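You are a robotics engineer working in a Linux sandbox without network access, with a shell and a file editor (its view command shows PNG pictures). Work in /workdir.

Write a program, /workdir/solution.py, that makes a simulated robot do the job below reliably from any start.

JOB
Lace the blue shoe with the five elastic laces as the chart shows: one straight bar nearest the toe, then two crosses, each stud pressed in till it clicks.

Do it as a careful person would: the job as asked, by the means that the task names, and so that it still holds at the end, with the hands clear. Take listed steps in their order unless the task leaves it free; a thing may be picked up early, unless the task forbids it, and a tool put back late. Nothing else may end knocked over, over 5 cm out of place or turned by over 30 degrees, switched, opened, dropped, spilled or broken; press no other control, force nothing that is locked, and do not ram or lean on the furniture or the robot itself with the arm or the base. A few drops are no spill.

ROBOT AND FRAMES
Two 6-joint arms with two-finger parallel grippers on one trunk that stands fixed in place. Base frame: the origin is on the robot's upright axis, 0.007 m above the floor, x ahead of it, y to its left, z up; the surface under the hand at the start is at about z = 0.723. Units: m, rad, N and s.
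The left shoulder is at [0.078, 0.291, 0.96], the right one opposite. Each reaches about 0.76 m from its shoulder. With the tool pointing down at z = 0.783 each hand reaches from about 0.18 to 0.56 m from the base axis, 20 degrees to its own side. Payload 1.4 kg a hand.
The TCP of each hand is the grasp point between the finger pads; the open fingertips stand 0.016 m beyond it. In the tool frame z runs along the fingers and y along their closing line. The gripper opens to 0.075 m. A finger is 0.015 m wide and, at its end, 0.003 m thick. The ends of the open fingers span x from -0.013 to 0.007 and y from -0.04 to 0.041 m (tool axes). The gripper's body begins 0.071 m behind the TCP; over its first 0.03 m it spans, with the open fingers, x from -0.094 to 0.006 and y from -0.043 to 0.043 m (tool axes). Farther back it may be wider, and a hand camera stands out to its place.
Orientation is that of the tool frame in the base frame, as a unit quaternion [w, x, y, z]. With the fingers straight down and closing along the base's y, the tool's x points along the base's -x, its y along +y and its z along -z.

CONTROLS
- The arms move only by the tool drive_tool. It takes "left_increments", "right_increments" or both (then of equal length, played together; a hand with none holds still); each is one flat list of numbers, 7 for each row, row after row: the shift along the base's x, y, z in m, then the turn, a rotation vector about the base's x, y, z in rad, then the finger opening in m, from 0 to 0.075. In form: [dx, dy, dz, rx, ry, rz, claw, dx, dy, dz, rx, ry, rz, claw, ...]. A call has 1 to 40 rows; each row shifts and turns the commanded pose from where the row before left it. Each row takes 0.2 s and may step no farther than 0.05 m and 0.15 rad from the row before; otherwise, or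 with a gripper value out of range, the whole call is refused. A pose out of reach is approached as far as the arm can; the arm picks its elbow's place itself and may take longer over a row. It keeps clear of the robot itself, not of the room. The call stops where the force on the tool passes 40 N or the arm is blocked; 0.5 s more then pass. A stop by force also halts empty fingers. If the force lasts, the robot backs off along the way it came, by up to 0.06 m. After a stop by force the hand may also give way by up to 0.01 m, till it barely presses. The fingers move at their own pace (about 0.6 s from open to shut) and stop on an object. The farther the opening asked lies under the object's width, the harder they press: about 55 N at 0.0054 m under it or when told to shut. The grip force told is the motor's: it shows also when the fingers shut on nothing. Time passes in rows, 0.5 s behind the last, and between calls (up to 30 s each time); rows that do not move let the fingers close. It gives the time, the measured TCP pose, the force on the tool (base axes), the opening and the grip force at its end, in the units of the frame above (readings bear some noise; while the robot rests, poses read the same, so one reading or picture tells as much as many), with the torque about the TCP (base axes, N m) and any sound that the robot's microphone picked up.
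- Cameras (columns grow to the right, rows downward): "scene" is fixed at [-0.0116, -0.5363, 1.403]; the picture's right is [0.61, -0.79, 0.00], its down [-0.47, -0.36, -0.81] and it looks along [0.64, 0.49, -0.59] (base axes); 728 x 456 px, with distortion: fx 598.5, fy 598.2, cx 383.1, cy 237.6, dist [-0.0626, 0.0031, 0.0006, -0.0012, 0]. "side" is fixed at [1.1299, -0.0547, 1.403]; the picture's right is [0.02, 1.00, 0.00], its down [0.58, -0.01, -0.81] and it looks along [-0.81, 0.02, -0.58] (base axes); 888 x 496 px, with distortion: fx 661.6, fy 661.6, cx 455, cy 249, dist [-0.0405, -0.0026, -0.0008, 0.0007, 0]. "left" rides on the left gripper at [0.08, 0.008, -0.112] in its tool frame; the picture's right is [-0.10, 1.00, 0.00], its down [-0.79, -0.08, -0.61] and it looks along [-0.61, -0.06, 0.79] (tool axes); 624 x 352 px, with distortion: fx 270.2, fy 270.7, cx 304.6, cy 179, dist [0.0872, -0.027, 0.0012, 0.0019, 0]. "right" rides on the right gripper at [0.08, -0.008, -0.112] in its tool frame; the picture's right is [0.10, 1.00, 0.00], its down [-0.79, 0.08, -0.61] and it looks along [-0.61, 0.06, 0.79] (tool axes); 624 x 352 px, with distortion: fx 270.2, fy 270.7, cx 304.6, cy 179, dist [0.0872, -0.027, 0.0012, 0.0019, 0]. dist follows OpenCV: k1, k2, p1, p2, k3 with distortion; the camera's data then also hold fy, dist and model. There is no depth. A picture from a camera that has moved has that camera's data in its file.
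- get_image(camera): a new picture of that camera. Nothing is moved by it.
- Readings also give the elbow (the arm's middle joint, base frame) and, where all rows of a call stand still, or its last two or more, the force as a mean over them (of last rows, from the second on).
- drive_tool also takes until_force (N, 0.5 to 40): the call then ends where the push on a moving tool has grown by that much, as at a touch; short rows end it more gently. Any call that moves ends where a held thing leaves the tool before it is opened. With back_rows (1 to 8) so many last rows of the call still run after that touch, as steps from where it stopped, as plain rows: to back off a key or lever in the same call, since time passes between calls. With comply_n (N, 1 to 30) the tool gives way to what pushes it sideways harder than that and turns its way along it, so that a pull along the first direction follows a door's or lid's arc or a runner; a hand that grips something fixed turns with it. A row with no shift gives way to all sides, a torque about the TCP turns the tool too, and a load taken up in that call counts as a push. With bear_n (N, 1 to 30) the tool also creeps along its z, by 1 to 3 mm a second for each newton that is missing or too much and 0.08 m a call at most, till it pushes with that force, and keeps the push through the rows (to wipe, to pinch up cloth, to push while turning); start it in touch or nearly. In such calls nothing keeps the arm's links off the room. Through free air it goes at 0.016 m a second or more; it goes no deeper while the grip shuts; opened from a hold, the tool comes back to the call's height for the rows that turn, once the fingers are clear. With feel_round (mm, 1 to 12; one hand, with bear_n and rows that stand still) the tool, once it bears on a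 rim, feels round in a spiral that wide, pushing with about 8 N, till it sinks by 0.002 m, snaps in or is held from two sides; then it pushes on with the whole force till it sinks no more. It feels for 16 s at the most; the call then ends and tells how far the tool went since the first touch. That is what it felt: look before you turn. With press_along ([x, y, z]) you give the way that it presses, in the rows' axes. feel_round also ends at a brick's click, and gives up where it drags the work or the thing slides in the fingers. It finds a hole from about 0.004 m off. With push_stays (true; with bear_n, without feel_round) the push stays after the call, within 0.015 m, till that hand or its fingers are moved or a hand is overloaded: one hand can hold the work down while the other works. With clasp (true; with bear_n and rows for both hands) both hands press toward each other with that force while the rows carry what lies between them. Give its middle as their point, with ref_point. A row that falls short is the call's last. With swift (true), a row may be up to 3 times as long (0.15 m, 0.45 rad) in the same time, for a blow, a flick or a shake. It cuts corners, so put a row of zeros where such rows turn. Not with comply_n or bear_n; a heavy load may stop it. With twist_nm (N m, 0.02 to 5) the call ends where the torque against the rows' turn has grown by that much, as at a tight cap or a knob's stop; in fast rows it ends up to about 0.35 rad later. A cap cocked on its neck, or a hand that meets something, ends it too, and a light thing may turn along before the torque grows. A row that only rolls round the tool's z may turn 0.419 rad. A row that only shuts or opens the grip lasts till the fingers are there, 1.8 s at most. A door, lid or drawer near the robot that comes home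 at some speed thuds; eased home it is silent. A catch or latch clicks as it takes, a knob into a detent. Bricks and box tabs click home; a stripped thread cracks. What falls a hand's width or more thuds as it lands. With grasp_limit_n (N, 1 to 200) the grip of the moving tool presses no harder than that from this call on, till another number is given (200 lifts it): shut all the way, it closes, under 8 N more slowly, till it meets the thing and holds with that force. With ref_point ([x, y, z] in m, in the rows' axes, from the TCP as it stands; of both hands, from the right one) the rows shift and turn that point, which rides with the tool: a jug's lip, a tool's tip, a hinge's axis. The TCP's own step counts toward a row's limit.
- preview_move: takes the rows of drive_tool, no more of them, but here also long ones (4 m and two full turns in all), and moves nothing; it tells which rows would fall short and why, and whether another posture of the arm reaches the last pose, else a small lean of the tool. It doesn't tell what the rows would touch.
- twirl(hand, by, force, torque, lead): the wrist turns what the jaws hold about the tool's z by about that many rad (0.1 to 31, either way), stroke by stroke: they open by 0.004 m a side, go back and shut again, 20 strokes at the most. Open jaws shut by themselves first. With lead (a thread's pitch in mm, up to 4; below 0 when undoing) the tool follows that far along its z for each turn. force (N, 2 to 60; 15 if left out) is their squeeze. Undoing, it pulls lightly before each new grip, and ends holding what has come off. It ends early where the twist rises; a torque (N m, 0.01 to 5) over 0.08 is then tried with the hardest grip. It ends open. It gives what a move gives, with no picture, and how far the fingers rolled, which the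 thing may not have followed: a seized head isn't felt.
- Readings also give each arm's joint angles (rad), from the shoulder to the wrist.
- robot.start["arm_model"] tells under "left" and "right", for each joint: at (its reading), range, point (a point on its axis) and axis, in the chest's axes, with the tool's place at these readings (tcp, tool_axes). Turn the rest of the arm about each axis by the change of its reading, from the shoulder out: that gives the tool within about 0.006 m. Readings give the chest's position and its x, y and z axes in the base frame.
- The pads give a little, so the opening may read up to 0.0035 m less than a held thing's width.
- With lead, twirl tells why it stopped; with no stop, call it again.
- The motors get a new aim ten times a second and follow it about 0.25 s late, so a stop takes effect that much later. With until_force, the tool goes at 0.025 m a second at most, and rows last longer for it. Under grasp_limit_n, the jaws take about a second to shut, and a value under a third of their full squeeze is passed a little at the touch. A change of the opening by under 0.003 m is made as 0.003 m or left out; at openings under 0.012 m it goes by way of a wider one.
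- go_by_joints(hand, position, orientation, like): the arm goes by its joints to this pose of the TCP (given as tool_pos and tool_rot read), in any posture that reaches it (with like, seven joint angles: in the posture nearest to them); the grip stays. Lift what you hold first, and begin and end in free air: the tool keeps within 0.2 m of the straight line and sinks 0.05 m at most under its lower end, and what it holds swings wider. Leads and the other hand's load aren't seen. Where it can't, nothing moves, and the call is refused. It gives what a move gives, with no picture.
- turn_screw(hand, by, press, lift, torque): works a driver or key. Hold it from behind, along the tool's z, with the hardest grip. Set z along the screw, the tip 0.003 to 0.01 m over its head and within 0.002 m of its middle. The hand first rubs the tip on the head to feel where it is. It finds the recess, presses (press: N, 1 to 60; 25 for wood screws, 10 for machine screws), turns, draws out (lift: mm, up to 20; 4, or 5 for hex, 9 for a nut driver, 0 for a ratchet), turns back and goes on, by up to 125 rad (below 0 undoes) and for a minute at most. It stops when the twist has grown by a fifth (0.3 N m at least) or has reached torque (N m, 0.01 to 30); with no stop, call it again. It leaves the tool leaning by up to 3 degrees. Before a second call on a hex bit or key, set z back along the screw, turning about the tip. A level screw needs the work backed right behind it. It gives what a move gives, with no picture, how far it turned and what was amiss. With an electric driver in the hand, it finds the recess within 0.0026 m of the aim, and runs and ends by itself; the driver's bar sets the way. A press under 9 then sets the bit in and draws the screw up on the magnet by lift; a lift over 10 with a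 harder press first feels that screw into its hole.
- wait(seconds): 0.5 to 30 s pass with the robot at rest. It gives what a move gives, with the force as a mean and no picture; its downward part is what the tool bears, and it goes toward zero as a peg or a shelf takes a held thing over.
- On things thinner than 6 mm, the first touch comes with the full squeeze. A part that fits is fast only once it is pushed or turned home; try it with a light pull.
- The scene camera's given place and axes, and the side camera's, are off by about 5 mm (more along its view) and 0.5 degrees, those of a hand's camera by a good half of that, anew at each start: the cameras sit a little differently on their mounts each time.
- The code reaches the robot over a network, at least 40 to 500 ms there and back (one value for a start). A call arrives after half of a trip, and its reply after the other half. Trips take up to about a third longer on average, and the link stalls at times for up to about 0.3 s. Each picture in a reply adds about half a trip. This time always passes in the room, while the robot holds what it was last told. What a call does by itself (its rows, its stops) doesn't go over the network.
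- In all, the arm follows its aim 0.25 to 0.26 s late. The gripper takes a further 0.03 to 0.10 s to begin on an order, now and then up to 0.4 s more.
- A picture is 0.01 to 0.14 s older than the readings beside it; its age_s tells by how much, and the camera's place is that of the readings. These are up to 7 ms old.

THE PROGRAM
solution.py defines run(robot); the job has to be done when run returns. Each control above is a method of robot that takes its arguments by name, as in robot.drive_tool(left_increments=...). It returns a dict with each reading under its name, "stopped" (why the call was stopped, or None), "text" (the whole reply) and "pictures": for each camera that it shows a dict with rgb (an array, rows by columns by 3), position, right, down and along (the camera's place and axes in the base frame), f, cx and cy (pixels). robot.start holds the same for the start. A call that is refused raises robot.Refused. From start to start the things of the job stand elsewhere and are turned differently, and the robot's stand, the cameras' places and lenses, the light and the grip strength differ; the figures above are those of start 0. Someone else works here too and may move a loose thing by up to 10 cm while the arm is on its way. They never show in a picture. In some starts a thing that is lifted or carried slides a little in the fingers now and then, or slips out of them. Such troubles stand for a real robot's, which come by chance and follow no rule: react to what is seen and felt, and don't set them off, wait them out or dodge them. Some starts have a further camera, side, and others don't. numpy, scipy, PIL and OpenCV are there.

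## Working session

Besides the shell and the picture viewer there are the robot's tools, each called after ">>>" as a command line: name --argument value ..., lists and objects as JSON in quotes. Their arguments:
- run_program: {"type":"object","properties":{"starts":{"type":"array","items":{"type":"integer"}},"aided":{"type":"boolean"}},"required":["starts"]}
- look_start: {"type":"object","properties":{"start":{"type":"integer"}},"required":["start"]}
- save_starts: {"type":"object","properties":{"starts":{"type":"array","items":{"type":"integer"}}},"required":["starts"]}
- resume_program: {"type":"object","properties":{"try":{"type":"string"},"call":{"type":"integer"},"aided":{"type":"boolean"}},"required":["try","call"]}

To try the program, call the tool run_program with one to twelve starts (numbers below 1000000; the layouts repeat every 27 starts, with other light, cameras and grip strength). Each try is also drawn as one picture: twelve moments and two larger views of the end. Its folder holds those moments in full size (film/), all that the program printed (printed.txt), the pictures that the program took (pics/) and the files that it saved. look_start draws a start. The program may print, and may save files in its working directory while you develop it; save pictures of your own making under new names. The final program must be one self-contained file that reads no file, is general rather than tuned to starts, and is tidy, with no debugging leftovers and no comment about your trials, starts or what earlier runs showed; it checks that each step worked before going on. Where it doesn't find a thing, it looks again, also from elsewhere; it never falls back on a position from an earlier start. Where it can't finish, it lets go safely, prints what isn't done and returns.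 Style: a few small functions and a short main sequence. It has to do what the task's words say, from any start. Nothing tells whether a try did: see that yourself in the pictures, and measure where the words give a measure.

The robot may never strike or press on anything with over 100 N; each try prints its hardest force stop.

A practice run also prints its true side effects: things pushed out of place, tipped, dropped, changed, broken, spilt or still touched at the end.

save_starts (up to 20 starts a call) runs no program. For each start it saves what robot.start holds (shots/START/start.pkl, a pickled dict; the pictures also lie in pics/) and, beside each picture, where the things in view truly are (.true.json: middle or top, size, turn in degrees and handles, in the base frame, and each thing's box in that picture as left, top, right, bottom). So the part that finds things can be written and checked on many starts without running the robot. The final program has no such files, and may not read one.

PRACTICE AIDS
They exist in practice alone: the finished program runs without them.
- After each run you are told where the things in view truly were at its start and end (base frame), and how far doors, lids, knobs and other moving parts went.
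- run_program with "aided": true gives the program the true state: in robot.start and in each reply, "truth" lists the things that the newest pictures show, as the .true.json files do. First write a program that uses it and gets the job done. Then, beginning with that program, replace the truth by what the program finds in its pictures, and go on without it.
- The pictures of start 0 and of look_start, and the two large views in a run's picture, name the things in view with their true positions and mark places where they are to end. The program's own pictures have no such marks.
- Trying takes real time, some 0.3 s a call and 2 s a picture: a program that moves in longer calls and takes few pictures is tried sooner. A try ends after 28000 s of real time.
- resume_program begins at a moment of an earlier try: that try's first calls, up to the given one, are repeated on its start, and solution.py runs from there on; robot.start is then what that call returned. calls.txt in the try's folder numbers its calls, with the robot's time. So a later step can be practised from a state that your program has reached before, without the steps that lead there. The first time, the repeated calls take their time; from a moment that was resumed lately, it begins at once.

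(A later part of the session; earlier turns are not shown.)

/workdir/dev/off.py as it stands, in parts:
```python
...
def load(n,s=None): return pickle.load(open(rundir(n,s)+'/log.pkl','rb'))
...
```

```bash
cd /workdir && ls -la . src dev runs | head -100 && cat src/a_base.py && cat src/b_arm.py
```

```text
.:
total 48
drwxr-xr-x  9 agent agent 4096 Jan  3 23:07 .
drwxr-xr-x 22 root  root  4096 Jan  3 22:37 ..
drwxr-xr-x  2 agent agent 4096 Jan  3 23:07 dev
drwxr-xr-x  2 agent agent 4096 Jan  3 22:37 pics
drwxr-xr-x 11 agent agent 4096 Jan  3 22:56 runs
drwxr-xr-x 29 agent agent 4096 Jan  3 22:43 shots
-rw-r--r--  1 agent agent 9441 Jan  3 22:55 solution.py
drwxr-xr-x  2 agent agent 4096 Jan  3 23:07 src
drwxr-xr-x  3 agent agent 4096 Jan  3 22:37 start0
drwxr-xr-x  2 agent agent 4096 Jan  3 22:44 v

dev:
total 41612
drwxr-xr-x 2 agent agent     4096 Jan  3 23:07 .
drwxr-xr-x 9 agent agent     4096 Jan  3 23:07 ..
-rw-r--r-- 1 agent agent      368 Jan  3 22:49 X0.npy
-rw-r--r-- 1 agent agent      970 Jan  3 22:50 X1.npz
-rw-r--r-- 1 agent agent      970 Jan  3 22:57 X2.npz
-rw-r--r-- 1 agent agent     2090 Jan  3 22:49 ba0.py
-rw-r--r-- 1 agent agent     3374 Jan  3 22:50 ba1.py
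-rw-r--r-- 1 agent agent     4144 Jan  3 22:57 ba2.py
-rw-r--r-- 1 agent agent 15437062 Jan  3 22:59 cost.npz
-rw-r--r-- 1 agent agent     1494 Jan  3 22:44 e1.py
-rw-r--r-- 1 agent agent     1261 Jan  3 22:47 e2.py
-rw-r--r-- 1 agent agent     1119 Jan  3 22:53 e3.py
-rw-r--r-- 1 agent agent     1834 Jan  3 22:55 e4.py
-rw-r--r-- 1 agent agent     2968 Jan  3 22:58 fing.py
-rw-r--r-- 1 agent agent     3218 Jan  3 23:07 hooks.py
-rw-r--r-- 1 agent agent     1978 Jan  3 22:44 lib0.py
-rw-r--r-- 1 agent agent     3817 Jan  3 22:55 lib1.py
-rw-r--r-- 1 agent agent     3790 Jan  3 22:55 lib2.py
-rw-r--r-- 1 agent agent      960 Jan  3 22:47 mont.py
-rw-r--r-- 1 agent agent      824 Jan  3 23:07 off.py
-rw-r--r-- 1 agent agent     2009 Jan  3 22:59 surf.py
-rw-r--r-- 1 agent agent 27084566 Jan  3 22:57 views.pkl

runs:
total 44
drwxr-xr-x 11 agent agent 4096 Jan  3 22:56 .
drwxr-xr-x  9 agent agent 4096 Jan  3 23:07 ..
drwxr-xr-x  3 agent agent 4096 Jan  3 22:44 003_start6
drwxr-xr-x  4 agent agent 4096 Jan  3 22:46 004_start7
drwxr-xr-x  4 agent agent 4096 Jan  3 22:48 005_start7
drwxr-xr-x  4 agent agent 4096 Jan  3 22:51 006_start7
drwxr-xr-x  4 agent agent 4096 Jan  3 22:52 007_start7
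drwxr-xr-x  4 agent agent 4096 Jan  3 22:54 008_start7
drwxr-xr-x  4 agent agent 4096 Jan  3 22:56 009_start1
drwxr-xr-x  4 agent agent 4096 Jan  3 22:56 009_start16
drwxr-xr-x  4 agent agent 4096 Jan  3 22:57 009_start7

src:
total 36
drwxr-xr-x 2 agent agent  4096 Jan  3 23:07 .
drwxr-xr-x 9 agent agent  4096 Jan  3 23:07 ..
-rw-r--r-- 1 agent agent  3128 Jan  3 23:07 a_base.py
-rw-r--r-- 1 agent agent 13501 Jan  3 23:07 b_arm.py
-rw-r--r-- 1 agent agent  5882 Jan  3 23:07 c_shoe.py
"""Lace the blue shoe with five elastic laces: a bar at the toe, then two crosses.

One hand lifts a lace out of the holder, the right hand takes the stud that dangles
and presses it into its eyelet, then picks the other stud off the shoe and presses
that in too. Every step is aimed and checked with the hand cameras.
"""
import copy

import cv2
import numpy as np
from scipy.ndimage import map_coordinates
from scipy.optimize import least_squares
from scipy.spatial.transform import Rotation

MM = 1e-3
DEG = np.pi / 180
AHEAD, LEFT, UP = np.eye(3)


class Trouble(Exception):
    """A step did not work out."""


# ---------------------------------------------------------------- geometry

def norm(v):
    return np.linalg.norm(v, axis=-1)


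def dot(a, b):
    return (a * b).sum(-1)


def unit(v):
    v = np.asarray(v, float)
    return v / np.maximum(norm(v), 1e-12)[..., None]


def turn(rotvec):
    rotvec = np.asarray(rotvec, float)
    return Rotation.from_rotvec(rotvec.reshape(-1, 3)).as_matrix().reshape(rotvec.shape + (3,))


def rotvec(R):
    return Rotation.from_matrix(R.reshape(-1, 3, 3)).as_rotvec().reshape(R.shape[:-1])


def axes(z, x):
    """Rotation with this z axis and its x axis as near to x as can be."""
    z, x = np.broadcast_arrays(unit(z), np.asarray(x, float))
    x = unit(x - z * dot(x, z)[..., None])
    return np.stack([x, np.cross(z, x), z], -1)


def grid(*ranges):
    return np.stack(np.meshgrid(*ranges, indexing="ij"), -1).reshape(-1, len(ranges))


def circle(radius, count):
    angle = np.arange(count) * 2 * np.pi / count
    return radius * np.stack([np.cos(angle), np.sin(angle), 0 * angle], -1)


class Pose:
    """A rigid transform, or an array of them."""

    def __init__(self, p=(0, 0, 0), R=np.eye(3)):
        p = np.asarray(p, float)
        shape = np.broadcast_shapes(p.shape[:-1], R.shape[:-2])
        self.p = np.array(np.broadcast_to(p, shape + (3,)))
        self.R = np.array(np.broadcast_to(R, shape + (3, 3)))
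        self.x, self.y, self.z = np.moveaxis(self.R, -1, 0)

    def __matmul__(self, other):
        return Pose(self.p + (self.R @ other.p[..., None])[..., 0], self.R @ other.R)

    def __call__(self, points):
        return points @ np.swapaxes(self.R, -1, -2) + (self.p[..., None, :] if np.ndim(points) > 1 else self.p)

    def __getitem__(self, index):
        return Pose(self.p[index], self.R[index])

    def __add__(self, shift):
        return Pose(self.p + shift, self.R)

    def inverse(self):
        back = np.swapaxes(self.R, -1, -2)
        return Pose(-(back @ self.p[..., None])[..., 0], back)

    def nudged(self, change):
        return Pose(self.p + change[:3], turn(change[3:]) @ self.R)


def fit(residuals, spread, guess=None, rounds=25):
    """Robust least squares for parameters expected within `spread` of zero."""
    spread = np.asarray(spread, float)
    start = np.zeros(len(spread)) if guess is None else guess / spread
    found = least_squares(lambda x: np.r_[np.ravel(residuals(x * spread)), x], start,
                          loss="soft_l1", max_nfev=rounds, ftol=1e-5)
    return found.x * spread


# ---------------------------------------------------------------- arms

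SHOULDER_OUT, UPPER_ARM, FOREARM, FOREARM_BEND, WRIST = 0.02, 0.264, 0.25224, 0.2402, 0.074
TCP_FROM_WRIST = np.array([0.044, 0, 0.1663])
JOINTS = [0, 1, 3, 4, 5, 6]
STIFFNESS = np.array([80, 80, 80, 12, 12, 11])
FRICTION_LAG = np.array([[6, 20, 15, 14, 16, 11], [-7, -27, -20, -16, -16, -11]]) * 1e-3


class Arm:
    """Kinematics and motion of one arm. Joint friction is met by commanding each joint a little ahead."""

    def __init__(self, robot, side):
        self.robot, self.side = robot, side
        self.sign = 1 if side == "right" else -1
        self.base = np.array([0.06, -0.3 * self.sign, 0.96])
        self.low, self.high = np.array(robot.start["arm_model"][side]["range"])[JOINTS].T
        self.offset = np.zeros(6)
        self.lag = FRICTION_LAG.copy()
        self.mount = None
        self.claw = 0.075
        self.read(robot.start)
        self.command = self.q.copy()

    def forward(self, q):
        q = np.moveaxis(q, -1, 0)[..., None]
        out = AHEAD * np.cos(q[0]) + LEFT * np.sin(self.sign * q[0])

        def link(angle):
            return out * np.sin(angle) + UP * np.cos(angle)

        pitch = q[1] + q[2] + q[3]
        wrist = (self.base + SHOULDER_OUT * out + UPPER_ARM * link(q[1])
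                 + FOREARM * link(q[1] + q[2] - FOREARM_BEND) + WRIST * link(pitch))
        z = link(pitch) * np.sin(q[4]) + self.sign * np.cross(UP, out) * np.cos(q[4])
        x = link(pitch + np.pi / 2)
        R = axes(z, x * np.cos(q[5]) + self.sign * np.cross(z, x) * np.sin(q[5]))
        return Pose(wrist + R @ TCP_FROM_WRIST, R)

    def solve(self, pose):
        """Joint readings for a true pose, and the angle to spare before a limit (below 0: out of reach)."""
        wrist = pose.p - pose.R @ TCP_FROM_WRIST - self.base
        out = unit(wrist * [1, 1, 0])
        pitch = np.arctan2(dot(pose.z, out), pose.z[..., 2]) % (2 * np.pi)
        x = out * np.cos(pitch)[..., None] - UP * np.sin(pitch)[..., None]
        roll = self.sign * np.arctan2(dot(np.cross(x, pose.x), pose.z), dot(x, pose.x))
        swing = np.arccos(np.clip(self.sign * dot(pose.z, np.cross(UP, out)), -1, 1))
        far = dot(wrist, out) - SHOULDER_OUT - WRIST * np.sin(pitch)
        high = wrist[..., 2] - WRIST * np.cos(pitch)
        stretch = (far ** 2 + high ** 2 - UPPER_ARM ** 2 - FOREARM ** 2) / (2 * UPPER_ARM * FOREARM)
        bend = np.arccos(np.clip(stretch, -1, 0.97))
        lift = np.arctan2(far, high) - np.arctan2(FOREARM * np.sin(bend), UPPER_ARM + FOREARM * np.cos(bend))
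        elbow = bend + FOREARM_BEND
        q = np.stack([self.sign * np.arctan2(out[..., 1], out[..., 0]), lift, elbow,
                      pitch - lift - elbow, swing, roll], -1) - self.offset
        spare = np.minimum(q - self.low, self.high - q).min(-1)
        return q, np.minimum.reduce([spare, 3 * (0.96 - stretch), np.sin(swing) - 0.35])

    def jacobian(self, q):
        here, moved = self.forward(q), self.forward(q + 1e-5 * np.eye(6))
        return np.c_[moved.p - here.p, rotvec(moved.R @ here.R.T)].T / 1e-5

    @property
    def pose(self):
        return self.forward(self.q + self.offset)

    def read(self, reply):
        q = np.array(reply[self.side + "_joint angles"])[JOINTS]
        J = self.jacobian(q)[:3]
        rest = reply[self.side + "_tool_pos"] - self.forward(q).p
        self.q = q + J.T @ np.linalg.solve(J @ J.T + 0.03 * np.eye(3), rest)
        self.width = reply[self.side + "_grip_width"]
        self.reply = reply

    def drive(self, commands, **options):
        """Send joint commands, one a row, as the tool increments that they amount to."""
        path = [self.command]
        for q in np.clip(commands, self.low + 0.02, self.high - 0.02):
            a, b = self.forward(path[-1]), self.forward(q)
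            parts = int(max(norm(b.p - a.p) / 0.045, norm(rotvec(b.R @ a.R.T)) / 0.135)) + 1
            path += list(np.linspace(path[-1], q, parts + 1)[1:])
        poses = self.forward(np.array(path))
        rows = np.c_[np.diff(poses.p, axis=0), rotvec(poses.R[1:] @ poses.inverse().R[:-1]),
                     np.full(len(path) - 1, self.claw)]
        self.heard = ""
        for first in range(0, len(rows), 40):
            options[self.side + "_increments"] = rows[first:first + 40].ravel().tolist()
            self.read(self.robot.drive_tool(**options))
            self.heard += self.reply["text"]
            self.command = path[min(first + 40, len(rows))]
            note_move(self)
            if self.reply["stopped"] or "out of reach" in self.reply["text"]:
                self.anchor()
                raise Trouble(f"the {self.side} arm was stopped")

    def anchor(self):
        """Make the commanded pose known again after the robot has changed it."""
        here = self.forward(self.q)
        self.command = self.q.copy()
        try:
            self.read(self.robot.go_by_joints(
                hand=self.side, position=here.p.tolist(), like=np.insert(self.q, 2, 0).tolist(),
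                orientation=np.roll(Rotation.from_matrix(here.R).as_quat(), 1).tolist()))
        except self.robot.Refused:
            pass

    def follow(self, path, rest=1, **options):
        """Move through joint readings, and learn how far each joint trails its command."""
        lead, last, commands = self.command - self.q, self.q, []
        way = np.zeros(6)
        for q in path:
            moving = abs(q - last) > 0.001
            way = np.where(moving, np.sign(q - last), way)
            lead = np.where(moving, np.where(way > 0, *self.lag), lead)
            last = np.where(moving, q, last)
            commands.append(q + lead)
        before = self.q
        self.drive(commands + commands[-1:] * rest, **options)
        trail = self.command - self.q
        for k, sense in enumerate((1, -1)):
            known = (way == sense) & ((sense * (self.q - before) > 0.002) | (sense * (trail - self.lag[k]) > 0))
            ratio = np.clip(trail / FRICTION_LAG[k], 0.4, 2.0)
            self.lag[k] += 0.35 * known * (ratio * FRICTION_LAG[k] - self.lag[k])

    def line(self, goal, step=0.035, about=np.zeros(3)):
        """Poses on the way to the goal, with the tool's point `about` going straight and easing in."""
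        here = self.pose
        shift, spin = goal(about) - here(about), rotvec(goal.R @ here.R.T)
        count = int(1.25 * max(norm(shift) / step, norm(spin) / 0.125)) + 1
        t = np.interp(np.arange(1, count + 1) / count, [0, 0.6, 0.8, 1], [0, 0.74, 0.93, 1])[:, None]
        R = turn(spin * t) @ here.R
        return Pose(here(about) + shift * t - R @ about, R)

    def move(self, goal, step=0.035, about=np.zeros(3), **options):
        path, spare = self.solve(self.line(goal, step, about))
        if spare[-1] < 0:
            raise Trouble(f"the {self.side} hand cannot reach there")
        self.follow(path, **options)

    def swing(self, goal):
        """Go to a pose by the joints."""
        q, spare = self.solve(goal)
        if spare < 0:
            raise Trouble(f"the {self.side} hand cannot reach there")
        t = np.linspace(0, 1, len(self.line(goal).p) + 3)[1:, None]
        self.follow(self.q + (q - self.q) * t * t * (3 - 2 * t))

    def settle(self, goal, within=0.7 * MM, tries=4):
        """Creep to a pose till the readings agree with it; tells how far off it stays."""
        for _ in range(tries):
            self.move(goal, step=0.008)
            note("settle", (goal.inverse() @ self.pose).p / MM, (self.q - self.solve(goal)[0]) * 1e3)
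            if norm(self.pose.p - goal.p) < within:
                break
        return norm(self.pose.p - goal.p)

    def grip(self, opening, **options):
        self.claw = opening
        self.drive([self.command], **options)

    def look(self):
        view = View(self.robot.get_image(camera=self.side)["pictures"][self.side])
        if self.mount is None:
            self.mount = self.forward(self.q).inverse() @ view.pose
        view.pose, view.q, view.tool, view.width = self.pose @ self.mount, self.q, self.pose, self.width
        note_view(self, view)
        return view


# ---------------------------------------------------------------- pictures

class View:
    """A picture with its camera's pose and lens."""

    def __init__(self, picture):
        self.rgb = np.asarray(picture["rgb"], np.float32)
        self.pose = Pose(picture["position"], axes(picture["along"], picture["right"]))
        self.focal = np.array([picture["f"], picture.get("fy", picture["f"])])
        self.centre = np.array([picture["cx"], picture["cy"]])
        self.dist = np.array(picture.get("dist", np.zeros(5)), float)

    def at(self, pose):
        view = copy.copy(self)
        view.pose = pose
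        return view

    def project(self, points):
        local = (points - self.pose.p) @ self.pose.R
        x, y = np.moveaxis(local[..., :2] / np.maximum(local[..., 2:], 1e-3), -1, 0)
        k1, k2, p1, p2, k3 = self.dist
        r = np.minimum(x * x + y * y, 3)
        gain = 1 + r * (k1 + r * (k2 + r * k3))
        return self.centre + self.focal * np.stack([x * gain + 2 * p1 * x * y + p2 * (r + 2 * x * x),
                                                    y * gain + 2 * p2 * x * y + p1 * (r + 2 * y * y)], -1)

    def rays(self, pixels):
        flat = ((np.asarray(pixels, float) - self.centre) / self.focal).reshape(-1, 1, 2)
        flat = cv2.undistortPoints(flat, np.eye(3), self.dist)[:, 0]
        return unit(np.c_[flat, np.ones(len(flat))] @ self.pose.R.T)

    def pixel_size(self, points):
        return (points - self.pose.p) @ self.pose.z / self.focal[0]


def sample(image, pixels, order=1):
    return map_coordinates(image, [pixels[..., 1], pixels[..., 0]], order=order)


def blur(image, sigma):
    return cv2.GaussianBlur(np.asarray(image, np.float32), (0, 0), sigma)


def edges(image, pixels, normals, span):
    """Where the image rises most steeply along each normal, and how steeply (0 where there is no edge)."""
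    steps = np.arange(-span, span + 0.01, 0.05)
    slope = np.gradient(sample(image, pixels[:, None] + steps[:, None] * normals[:, None], 3), 0.05, axis=1)
    best = slope.argmax(1)
    return pixels + steps[best, None] * normals, slope.max(1) * (abs(steps[best]) < span - 0.12)


# ---------------------------------------------------------------- the hand

# Straight edges of a finger's outline: x, distance from its pad, z (tool frame).
FINGER_EDGES = MM * np.array([[(-36, 1.24, -20), (-8.39, -0.26, 11)], [(-2.5, 0.14, 16), (6.5, 0.11, 16)],
                              [(6.5, 0.11, 16), (6.5, 2.2, 16)], [(6.89, 3.05, 14), (6.87, 6.29, -4)],
                              [(7.15, 8.4, -14), (7.1, 14.33, -28)]])
FINGER_SAMPLES = (24, 8, 3, 16, 12)
FINGERTIP = np.array([1, 0, 15]) * MM
SIGHT = unit([-0.53, 0, 0.85])


def finger_outline(view, width, side):
    """Pixels on the outline of one finger, with their outward normals; the view is in the tool frame."""
    def pixels(slide):
        points = np.vstack([a + (b - a) * (np.arange(1, n + 1)[:, None] / (n + 1) + slide)
                            for (a, b), n in zip(FINGER_EDGES, FINGER_SAMPLES)])
        return view.project((points + LEFT * width / 2) * [1, side, 1])

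    along = pixels(0.01) - pixels(0)
    return pixels(0), unit(along[:, ::-1] * [side, -side])


def calibrate_camera(arm):
    """Find where the hand's camera truly sits, from the outline of the open fingers."""
    view = arm.look()
    image = blur(np.log(view.rgb[..., 1] + 10), 0.7)

    def outlines(change):
        return [finger_outline(view.at(arm.mount.nudged(change)), arm.width, side) for side in (-1, 1)]

    def pixels(change):
        return np.vstack([p for p, _ in outlines(change)])

    shifts, rough = grid(range(-18, 19), range(-18, 19))[:, None], []
    for p, n in outlines(np.zeros(6)):
        contrast = sample(image, p + shifts + 1.5 * n) - sample(image, p + shifts - 1.5 * n)
        rough.append(p + shifts[np.minimum(contrast, 0.5).mean(1).argmax()])
    spread = [5 * MM] * 3 + [0.003] * 3
    change = fit(lambda c: (pixels(c) - np.vstack(rough)) / 3, spread)
    for span in (3, 1.5):
        normals = np.vstack([n for _, n in outlines(change)])
        seen, slope = edges(np.exp(image), pixels(change), normals, span)
        change = fit(lambda c: dot(pixels(c) - seen, normals)[slope > 3] / 0.3, spread, change)
    agree = np.mean((abs(dot(pixels(change) - seen, normals)) < 0.5) & (slope > 3))
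    note("camera", arm.side, change * 1e3, agree)
    if agree > 0.8:
        arm.mount = arm.mount.nudged(change)
    return agree > 0.8


def finger_back(z):
    return np.interp(z, [-0.07, -0.055, -0.02, 0.016], [-0.095, -0.085, -0.036, -0.004])


def finger_thickness(z):
    return np.interp(z, [-0.07, -0.012, 0.016], [0.03, 0.0077, 0.0027])


def hand_points(opening):
    """Points on the fingers, the gripper's body, its camera and the wrist (tool frame)."""
    points = []
    for z in np.array([16, 12, 7, 1, -7, -17, -30, -45, -58]) * MM:
        for x in np.linspace(finger_back(z), 0.007, 5):
            points += [(x, side * (opening / 2 + t), z) for side in (-1, 1) for t in (0, finger_thickness(z))]
    return np.vstack([points, grid([-0.094, -0.044, 0.006], [-0.048, 0, 0.048], [-0.071, -0.1]),
                      grid([0.07, 0.11], [-0.024, 0.024], [-0.098, -0.138]),
                      grid([-0.1, -0.005], [-0.04, 0.04], [-0.15, -0.2])])
```

```bash
cd /workdir && cat src/c_shoe.py && cat dev/hooks.py && cat dev/off.py && cat dev/mont.py
```

```text
# ---------------------------------------------------------------- the shoe

# Shoe frame: origin at the root of the tongue, x toward the heel, z up. Eyelets 0 to 4 run
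# from the toe to the heel on the side of -y, and 5 to 9 face them.
EYELET_PLACES = MM * np.array([(8.47, 21.85, 10.47), (24.36, 21.75, 18.09), (40.07, 21.38, 26.08),
                               (55.86, 20.51, 33.84), (72.96, 21.92, 35.74)])
EYELET_NORMALS = np.array([(-0.4, 0.123, 0.908), (-0.451, 0.196, 0.871), (-0.45, 0.3, 0.842),
                           (-0.338, 0.497, 0.799), (-0.238, 0.702, 0.672)])
EYELETS = Pose(np.r_[EYELET_PLACES * [1, -1, 1], EYELET_PLACES],
               axes(-np.r_[EYELET_NORMALS * [1, -1, 1], EYELET_NORMALS], AHEAD))
RING_RADIUS = 4.4 * MM
INSTEP = np.array([42, 0, 27]) * MM
TABLE_BELOW_SHOE = 79 * MM

# The upper: at each x, its distance from a line 25 mm under the origin, every 10 degrees from the top down.
UPPER_X = MM * np.array([-78, -62, -40, -20, 0, 10, 25, 40, 55, 70, 85, 100, 130, 175, 200])
UPPER_RADIUS = MM * np.array([
    [1, 1, 1, 1, 2, 2, 3, 4, 5, 8],
    [20.0, 20.3, 20.8, 21.6, 22.5, 23.8, 25.5, 27.2, 28.6, 30],
    [28.0, 28.5, 29.4, 30.7, 32.2, 34.6, 36.7, 38.2, 39.3, 40],
    [31.0, 31.6, 32.8, 34.4, 36.5, 39.6, 41.9, 43.2, 43.8, 44],
    [34.0, 34.7, 35.9, 37.7, 40.1, 43.3, 45.2, 46.1, 46.3, 46],
    [38.0, 38.6, 39.8, 41.9, 43.5, 44.7, 45.8, 46.7, 46.7, 46],
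    [46.0, 46.5, 47.5, 48.8, 49.2, 48.6, 47.1, 46.5, 46.1, 46],
    [54.0, 54.6, 55.1, 54.1, 52.2, 49.4, 46.9, 45.4, 44.4, 44],
    [63.0, 63.1, 61.6, 57.0, 53.6, 48.9, 45.7, 43.4, 41.7, 41],
    [71.0, 70.0, 64.1, 56.9, 51.6, 47.9, 45.2, 42.9, 41.1, 40],
    [80.0, 80.8, 68.2, 58.1, 50.2, 46.1, 43.2, 41.0, 39.5, 39],
    [78.0, 79.4, 74.3, 59.6, 49.2, 43.9, 41.0, 38.9, 37.5, 37],
    [73.0, 75.1, 74.3, 64.1, 47.9, 42.8, 39.0, 36.2, 34.6, 34],
    [87.0, 87.3, 77.2, 59.5, 46.5, 41.5, 37.5, 34.5, 32.6, 32],
    [1, 1, 1, 1, 2, 2, 3, 4, 5, 8]])
UPPER_STEEPNESS = np.sqrt(1 + np.gradient(UPPER_RADIUS, UPPER_X, axis=0).clip(-1, 1) ** 2
                          + np.gradient(np.log(UPPER_RADIUS), 10 * DEG, axis=1).clip(-2, 0.5) ** 2)


def shoe_distance(points):
    """Distance of points (shoe frame) from the shoe, the board that holds it and the table."""
    x, y, z = np.moveaxis(points, -1, 0)
    where = [np.interp(x, UPPER_X, range(len(UPPER_X))), np.arctan2(abs(y), z + 0.025) / (10 * DEG)]
    radius, steepness = (map_coordinates(table, where, order=1, mode="nearest")
                         for table in (UPPER_RADIUS, UPPER_STEEPNESS))
    beyond = x - x.clip(UPPER_X[0], UPPER_X[-1])
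    upper = (np.sqrt(y ** 2 + (z + 0.025) ** 2 + beyond ** 2) - radius) / steepness
    board = np.maximum.reduce([z + 0.038, abs(y) - 0.085, abs(x - 0.06) - 0.18])
    return np.minimum.reduce([upper, board, z + TABLE_BELOW_SHOE])


def facing(view, shoe, eyelets, least):
    placed = shoe @ EYELETS
    return [e for e in eyelets if unit(placed.p[e] - view.pose.p) @ placed.z[e] > least]


def ring_candidates(view, shoe, eyelets, span):
    """Bright rings within `span` pixels of where each eyelet is expected: eyelet numbers and pixels."""
    pad = span + 40
    image = np.pad(blur(np.log(view.rgb[..., :2].min(-1) + 15), 0.5), pad, mode="edge")
    found = []
    for e in facing(view, shoe, eyelets, 0.35):
        eyelet = shoe @ EYELETS[e]
        middle = view.project(eyelet.p)
        if (middle < 0).any() or (middle > view.rgb.shape[1::-1]).any():
            continue
        ring, cloth = (np.array([image[v - span:v + span + 1, u - span:u + span + 1]
                                 for u, v in view.project(eyelet(circle(r, 12))).round().astype(int) + pad])
                       for r in (3.5 * MM, 5.8 * MM))
        score = blur(np.sort(np.minimum(ring - cloth, 0.7), axis=0)[:10].mean(0), 0.8)
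        peaks = np.argwhere((score == cv2.dilate(score, np.ones((7, 7)))) & (score > 0.22))
        found += [(e, *(middle + peak[::-1] - span)) for peak in peaks]
    found = np.reshape(found, (-1, 3))
    return found[:, 0].astype(int), found[:, 1:]


def ring_centre(view, eyelet, pixel):
    """The centre of a ring to a fraction of a pixel, or None where its rim is not clear."""
    rim = view.project(eyelet(circle(RING_RADIUS, 24))) - view.project(eyelet.p)
    normals = unit((np.roll(rim, -1, 0) - np.roll(rim, 1, 0))[:, ::-1] * [1, -1])
    normals *= np.sign(dot(normals, rim))[:, None]
    left, top = np.maximum(pixel.astype(int) - 20, 0)
    patch = view.rgb[top:top + 41, left:left + 41]
    if min(patch.shape[:2]) < 10:
        return None
    pixel = pixel - (left, top)
    for span in (2, 1.3):
        seen, slope = edges(-patch[..., 0], pixel + rim, normals, span)
        outside = pixel + rim + 2 * normals
        clear = (slope > 6) & (sample(patch[..., 2], outside) > 1.2 * sample(patch[..., 0], outside))
        if clear.sum() < 16:
            return None
        A, b = np.c_[normals, np.ones(24)][clear], dot(seen - pixel - rim, normals)[clear]
        change = np.linalg.lstsq(A, b, rcond=None)[0]
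        pixel = pixel + change[:2]
    return pixel + (left, top) if np.std(A @ change - b) < 0.45 else None


def find_eyelets(view, shoe, eyelets, span):
    """The eyelets that show near their expected places: {number: pixel}."""
    number, pixel = ring_candidates(view, shoe, eyelets, span)
    if not len(number):
        return {}
    shift = pixel - view.project(shoe(EYELETS.p[number]))
    apart = norm(shift[:, None] - shift)
    scatter = 2.5 + span / 6
    best = (np.exp(-(apart / scatter) ** 2).sum(1) - 0.5 * norm(shift) / span).argmax()
    found = {}
    for k in np.argsort(-apart[best]):
        centre = ring_centre(view, shoe @ EYELETS[number[k]], pixel[k]) if apart[best, k] < 1.3 * scatter else None
        if centre is not None:
            found[int(number[k])] = centre
    return found




# ================================================================ development hooks
import pickle, sys, time, contextlib, traceback
np.set_printoptions(precision=2, suppress=True, linewidth=220)
LOG = []; MOV = []; STATE = {}; OUT = [sys.stdout]; CALLS = [0]; TRUTH = [None]
def note(*a):
    print(*[round(float(x), 3) if isinstance(x, (float, np.floating)) else x for x in a], file=OUT[0], flush=True)
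def note_move(arm):
    r = arm.reply
    extra = [l for l in r['text'].split('\n') if not l.startswith(('left_', 'right_', 'chest', 'time')) and 'joints allow' not in l]
    if r.get('truth'): TRUTH[0] = r['truth']
    note(f"  [{CALLS[0]}] {arm.side[0]} t={r['time']} lag", ((arm.command - arm.q) * 1e3).round().astype(int), 'F', r[arm.side + '_force'], 'w', arm.width, r[arm.side + '_gripper_force'], r['stopped'] or '', extra or '')
    MOV.append(dict(call=CALLS[0], side=arm.side, q=arm.q, command=arm.command, t=r['time'], lag=arm.lag.copy(), f=r[arm.side + '_force'], tq=r[arm.side + '_ft_torque']))
def note_view(arm, view):
    LOG[-1].update(tag=sys._getframe(2).f_code.co_name + '<' + sys._getframe(3).f_code.co_name, q=arm.q, offset=arm.offset.copy(), mount=(arm.mount.p, arm.mount.R), width=arm.width)
    view.index = len(LOG) - 1
def note_draw(view, stud):
    if hasattr(view, 'index') and LOG: LOG[view.index].setdefault('draw', []).append((view.pose.p, view.pose.R, stud.p, stud.R))
def note_state(job):
    STATE[CALLS[0]] = dump_state(job); note('STATE', CALLS[0])
def enc(v):
    if isinstance(v, Pose): return ('Pose', v.p, v.R)
    if isinstance(v, Arm): return ('Arm', {k: enc(x) for k, x in vars(v).items() if k in ('offset', 'lag', 'mount', 'claw', 'command', 'bloom')})
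    return copy.deepcopy(v)
def dump_state(job): return {k: enc(v) for k, v in vars(job).items() if k != 'robot'}
def load_state(job, st):
    for k, v in st.items():
        if isinstance(v, tuple) and len(v) and isinstance(v[0], str) and v[0] == 'Arm': load_state(getattr(job, k), v[1])
        else: setattr(job, k, Pose(v[1], v[2]) if isinstance(v, tuple) and len(v) and isinstance(v[0], str) and v[0] == 'Pose' else v)
def note_truth(near, radius=0.03):
    for t in TRUTH[0] or []:
        if 'stud' in t['name'] and norm(np.subtract(t['centre'], near)) < radius: note('   TRUE', t['centre'], 'yaw', t['yaw'], 'tilt', t['tilt'])
class Spy:
    def __init__(s, robot): s._r = robot; s.start = robot.start; s.Refused = robot.Refused; TRUTH[0] = robot.start.get('truth')
    def __getattr__(s, name):
        def call(**kw):
            CALLS[0] += 1; r = getattr(s._r, name)(**kw)
            if r.get('truth'): TRUTH[0] = r['truth']
            if name == 'get_image':
                p = dict(r['pictures'][kw['camera']]); p['rgb'] = cv2.imencode('.png', p['rgb'], [cv2.IMWRITE_PNG_COMPRESSION, 1])[1]
                LOG.append(dict(call=CALLS[0], cam=kw['camera'], pic=p, truth=r.get('truth'), tag=''))
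            return r
        return call
_run = run
def run(robot):
    OUT[0] = open('out.txt', 'w')
    try: _run(Spy(robot))
    except Exception: note(traceback.format_exc()); print(traceback.format_exc()[-600:])
    finally: pickle.dump(dict(log=LOG, mov=MOV, state=STATE), open('log.pkl', 'wb'))
import sys,json,glob,re
sys.path.insert(0,'/workdir/dev')
def run(r): pass
for _f in sorted(glob.glob('/workdir/src/*.py')): exec(compile(open(_f).read(),_f,'exec'))
exec(open('/workdir/dev/hooks.py').read())
from mont import mont
def start(s): return pickle.load(open(f'/workdir/shots/{s}/start.pkl','rb'))
class Fake:
    def __init__(s,n): s.start=start(n)
def rundir(n,s=None): return glob.glob(f'/workdir/runs/{int(n):03d}_*'+(f'start{s}' if s is not None else ''))[0]
def load(n,s=None): return pickle.load(open(rundir(n,s)+'/log.pkl','rb'))
ARMS={k:Arm(Fake(0),k) for k in('left','right')}
def viewof(e):
    p=dict(e['pic']); p['rgb']=cv2.imdecode(p['rgb'],1); v=View(p)
    if 'q' in e: v.q=e['q']; v.tool=ARMS[e['cam']].forward(e['q']+e['offset']); v.pose=v.tool@Pose(*e['mount']); v.width=e['width']
    return v
import sys,pickle,cv2,numpy as np,re
def mont(ims,cols,out):
    h=max(i.shape[0] for i in ims); w=max(i.shape[1] for i in ims)
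    rows=(len(ims)+cols-1)//cols
    M=np.zeros((rows*h,cols*w,3),np.uint8)
    for k,i in enumerate(ims): M[k//cols*h:k//cols*h+i.shape[0],k%cols*w:k%cols*w+i.shape[1]]=i
    cv2.imwrite(out,M,[1,90])
if __name__=='__main__':
    L=pickle.load(open(sys.argv[1]+'/log.pkl','rb')); pat=sys.argv[2]; cols=int(sys.argv[3]); k=float(sys.argv[4])
    box=list(map(int,sys.argv[5].split(','))) if len(sys.argv)>5 else None
    ims=[]
    for n,(tag,cam,r) in enumerate(L):
        if cam and re.fullmatch(pat,f'{n}:{tag}:{cam}'):
            im=r['pictures'][cam]['rgb'][:,:,::-1]
            if box: im=im[box[1]:box[1]+box[3],box[0]:box[0]+box[2]]
            im=cv2.resize(im,None,fx=k,fy=k,interpolation=cv2.INTER_CUBIC)
            cv2.putText(im,f'{n}:{tag}',(3,14),0,0.5,(0,255,255),1); ims.append(im)
    mont(ims,cols,'v/a.jpg')
```

```bash
cd /workdir && python dev/mont.py runs/008_start7 '.*' 4 0.75 && cat dev/e3.py && python -c "
import pickle
L=pickle.load(open('runs/008_start7/log.pkl','rb'))
for n,(t,c,r) in enumerate(L): print(n,t,c)
for t in L[-1][2]['truth']: print(t)
"
```

```text
def main(robot):
    a=Arm2(robot,'right'); b=Arm2(robot,'left')
    st=np.array([t['centre'] for t in studs(robot.start)])+Z*0.003
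    i=np.argmin(np.linalg.norm(st[:,:2]-[0.06,-0.3],axis=1)); s=st[i]
    j=np.argmin(abs(np.linalg.norm(st-s,axis=1)-0.062)); d=unit(st[j]-s)
    R=frame(-Z+0.3*d,-d); j=i
    a.move(s+Z*0.08-d*0.07,R,tag='over')
    r=shot(robot,'right','h0'); S,Q=studfix(Cam(r['pictures']['right']),st)
    a.move(S[j]-R[:,2]*0.045,Q@R,tag='over',fine=2)
    r=shot(robot,'right','h1'); S,Q=studfix(Cam(r['pictures']['right']),st)
    a.move(S[j]+-Q@R[:,2]*0.028,Q@R,claw=0.035,tag='over',fine=2)
    r=shot(robot,'right','h2'); S,Q=studfix(Cam(r['pictures']['right']),st)
    a.move(S[j]+-Q@R[:,2]*0.014,Q@R,tag='down',fine=3,step=0.004)
    for c in ('right','scene'): shot(robot,c,'h3')
    a.go(claw=0,tag='shut')
    for c in ('right','scene'): shot(robot,c,'h4')
    for dz in (0.015,0.02,0.02,0.03):
        a.move(a.p+Z*dz,tag='lift',step=0.005)
        for c in ('right','scene'): r=shot(robot,c,'lift')
        show(r,a.p)
    for c in ('scene','side'): r=shot(robot,c,'lift'); show(r,a.p)
0 h0 right
1 h1 right
2 h2 right
3 h3 right
4 h3 scene
5 h4 right
6 h4 scene
7 lift right
8 lift scene
9 lift right
10 lift scene
11 lift right
12 lift scene
13 lift right
14 lift scene
15 lift scene
16 lift side
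{'name': 'orange elastic lace', 'centre': [0.585, -0.032, 0.756], 'corners': [[0.613, -0.036, 0.756], [0.613, -0.036, 0.756], [0.558, -0.028, 0.756], [0.558, -0.028, 0.756]], 'top_z': 0.756}
{'name': 'lace stud', 'centre': [0.555, -0.027, 0.756], 'size': [0.012, 0.012, 0.016], 'yaw': -98.0, 'tilt': 0, 'foot_top_z': [0.748, 0.764]}
{'name': 'lace stud', 'centre': [0.616, -0.036, 0.756], 'size': [0.012, 0.012, 0.016], 'yaw': 82.0, 'tilt': 0, 'foot_top_z': [0.748, 0.764]}
{'name': 'orange elastic lace', 'centre': [0.579, -0.073, 0.756], 'corners': [[0.607, -0.077, 0.756], [0.607, -0.077, 0.756], [0.552, -0.069, 0.756], [0.552, -0.069, 0.756]], 'top_z': 0.756}
{'name': 'lace stud', 'centre': [0.549, -0.069, 0.756], 'size': [0.012, 0.012, 0.016], 'yaw': -98.0, 'tilt': 0, 'foot_top_z': [0.748, 0.764]}
{'name': 'lace stud', 'centre': [0.61, -0.078, 0.756], 'size': [0.012, 0.012, 0.016], 'yaw': 82.0, 'tilt': 0, 'foot_top_z': [0.748, 0.764]}
{'name': 'orange elastic lace', 'centre': [0.573, -0.115, 0.756], 'corners': [[0.6, -0.119, 0.756], [0.6, -0.119, 0.756], [0.546, -0.111, 0.756], [0.546, -0.111, 0.756]], 'top_z': 0.756}
{'name': 'lace stud', 'centre': [0.543, -0.11, 0.756], 'size': [0.012, 0.012, 0.016], 'yaw': -98.0, 'tilt': 0, 'foot_top_z': [0.748, 0.764]}
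{'name': 'lace stud', 'centre': [0.604, -0.119, 0.756], 'size': [0.012, 0.012, 0.016], 'yaw': 82.0, 'tilt': 0, 'foot_top_z': [0.748, 0.764]}
{'name': 'orange elastic lace', 'centre': [0.567, -0.156, 0.756], 'corners': [[0.594, -0.16, 0.756], [0.594, -0.16, 0.756], [0.54, -0.152, 0.756], [0.54, -0.152, 0.756]], 'top_z': 0.756}
{'name': 'lace stud', 'centre': [0.537, -0.152, 0.756], 'size': [0.012, 0.012, 0.016], 'yaw': -98.0, 'tilt': 0, 'foot_top_z': [0.748, 0.764]}
{'name': 'lace stud', 'centre': [0.598, -0.161, 0.756], 'size': [0.012, 0.012, 0.016], 'yaw': 82.0, 'tilt': 0, 'foot_top_z': [0.748, 0.764]}
{'name': 'orange elastic lace', 'centre': [0.538, -0.197, 0.808], 'corners': [[0.54, -0.198, 0.796], [0.54, -0.198, 0.791], [0.528, -0.196, 0.829], [0.528, -0.196, 0.829]], 'top_z': 0.829}
{'name': 'lace stud', 'centre': [0.524, -0.195, 0.829], 'size': [0.012, 0.012, 0.016], 'yaw': -99.0, 'tilt': 1, 'foot_top_z': [0.821, 0.837]}
{'name': 'lace stud', 'centre': [0.539, -0.197, 0.778], 'size': [0.012, 0.012, 0.016], 'yaw': 81.0, 'tilt': 97, 'foot_top_z': [0.771, 0.785]}
{'name': 'lace holder', 'centre': [0.573, -0.115, 0.746], 'size': [0.22, 0.11, 0.014], 'yaw': -98.0, 'tilt': 0, 'foot_top_z': [0.739, 0.753]}
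```

View /workdir/v/a.jpg

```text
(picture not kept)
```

View /workdir/start0/pics/000_side.png

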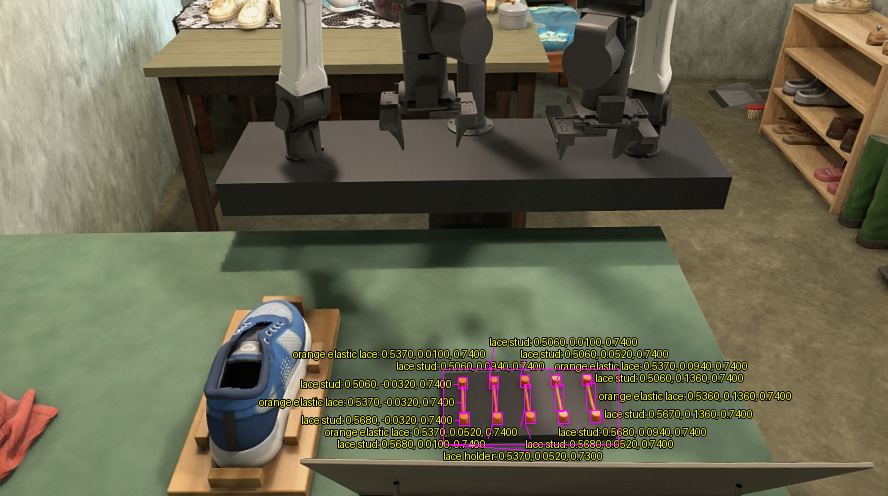

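```bash
cd /workdir && python dev/mont.py runs/008_start7 '(3|5|11|13):.*:right' 2 4 250,80,200,130
```

```text
(no output)
```

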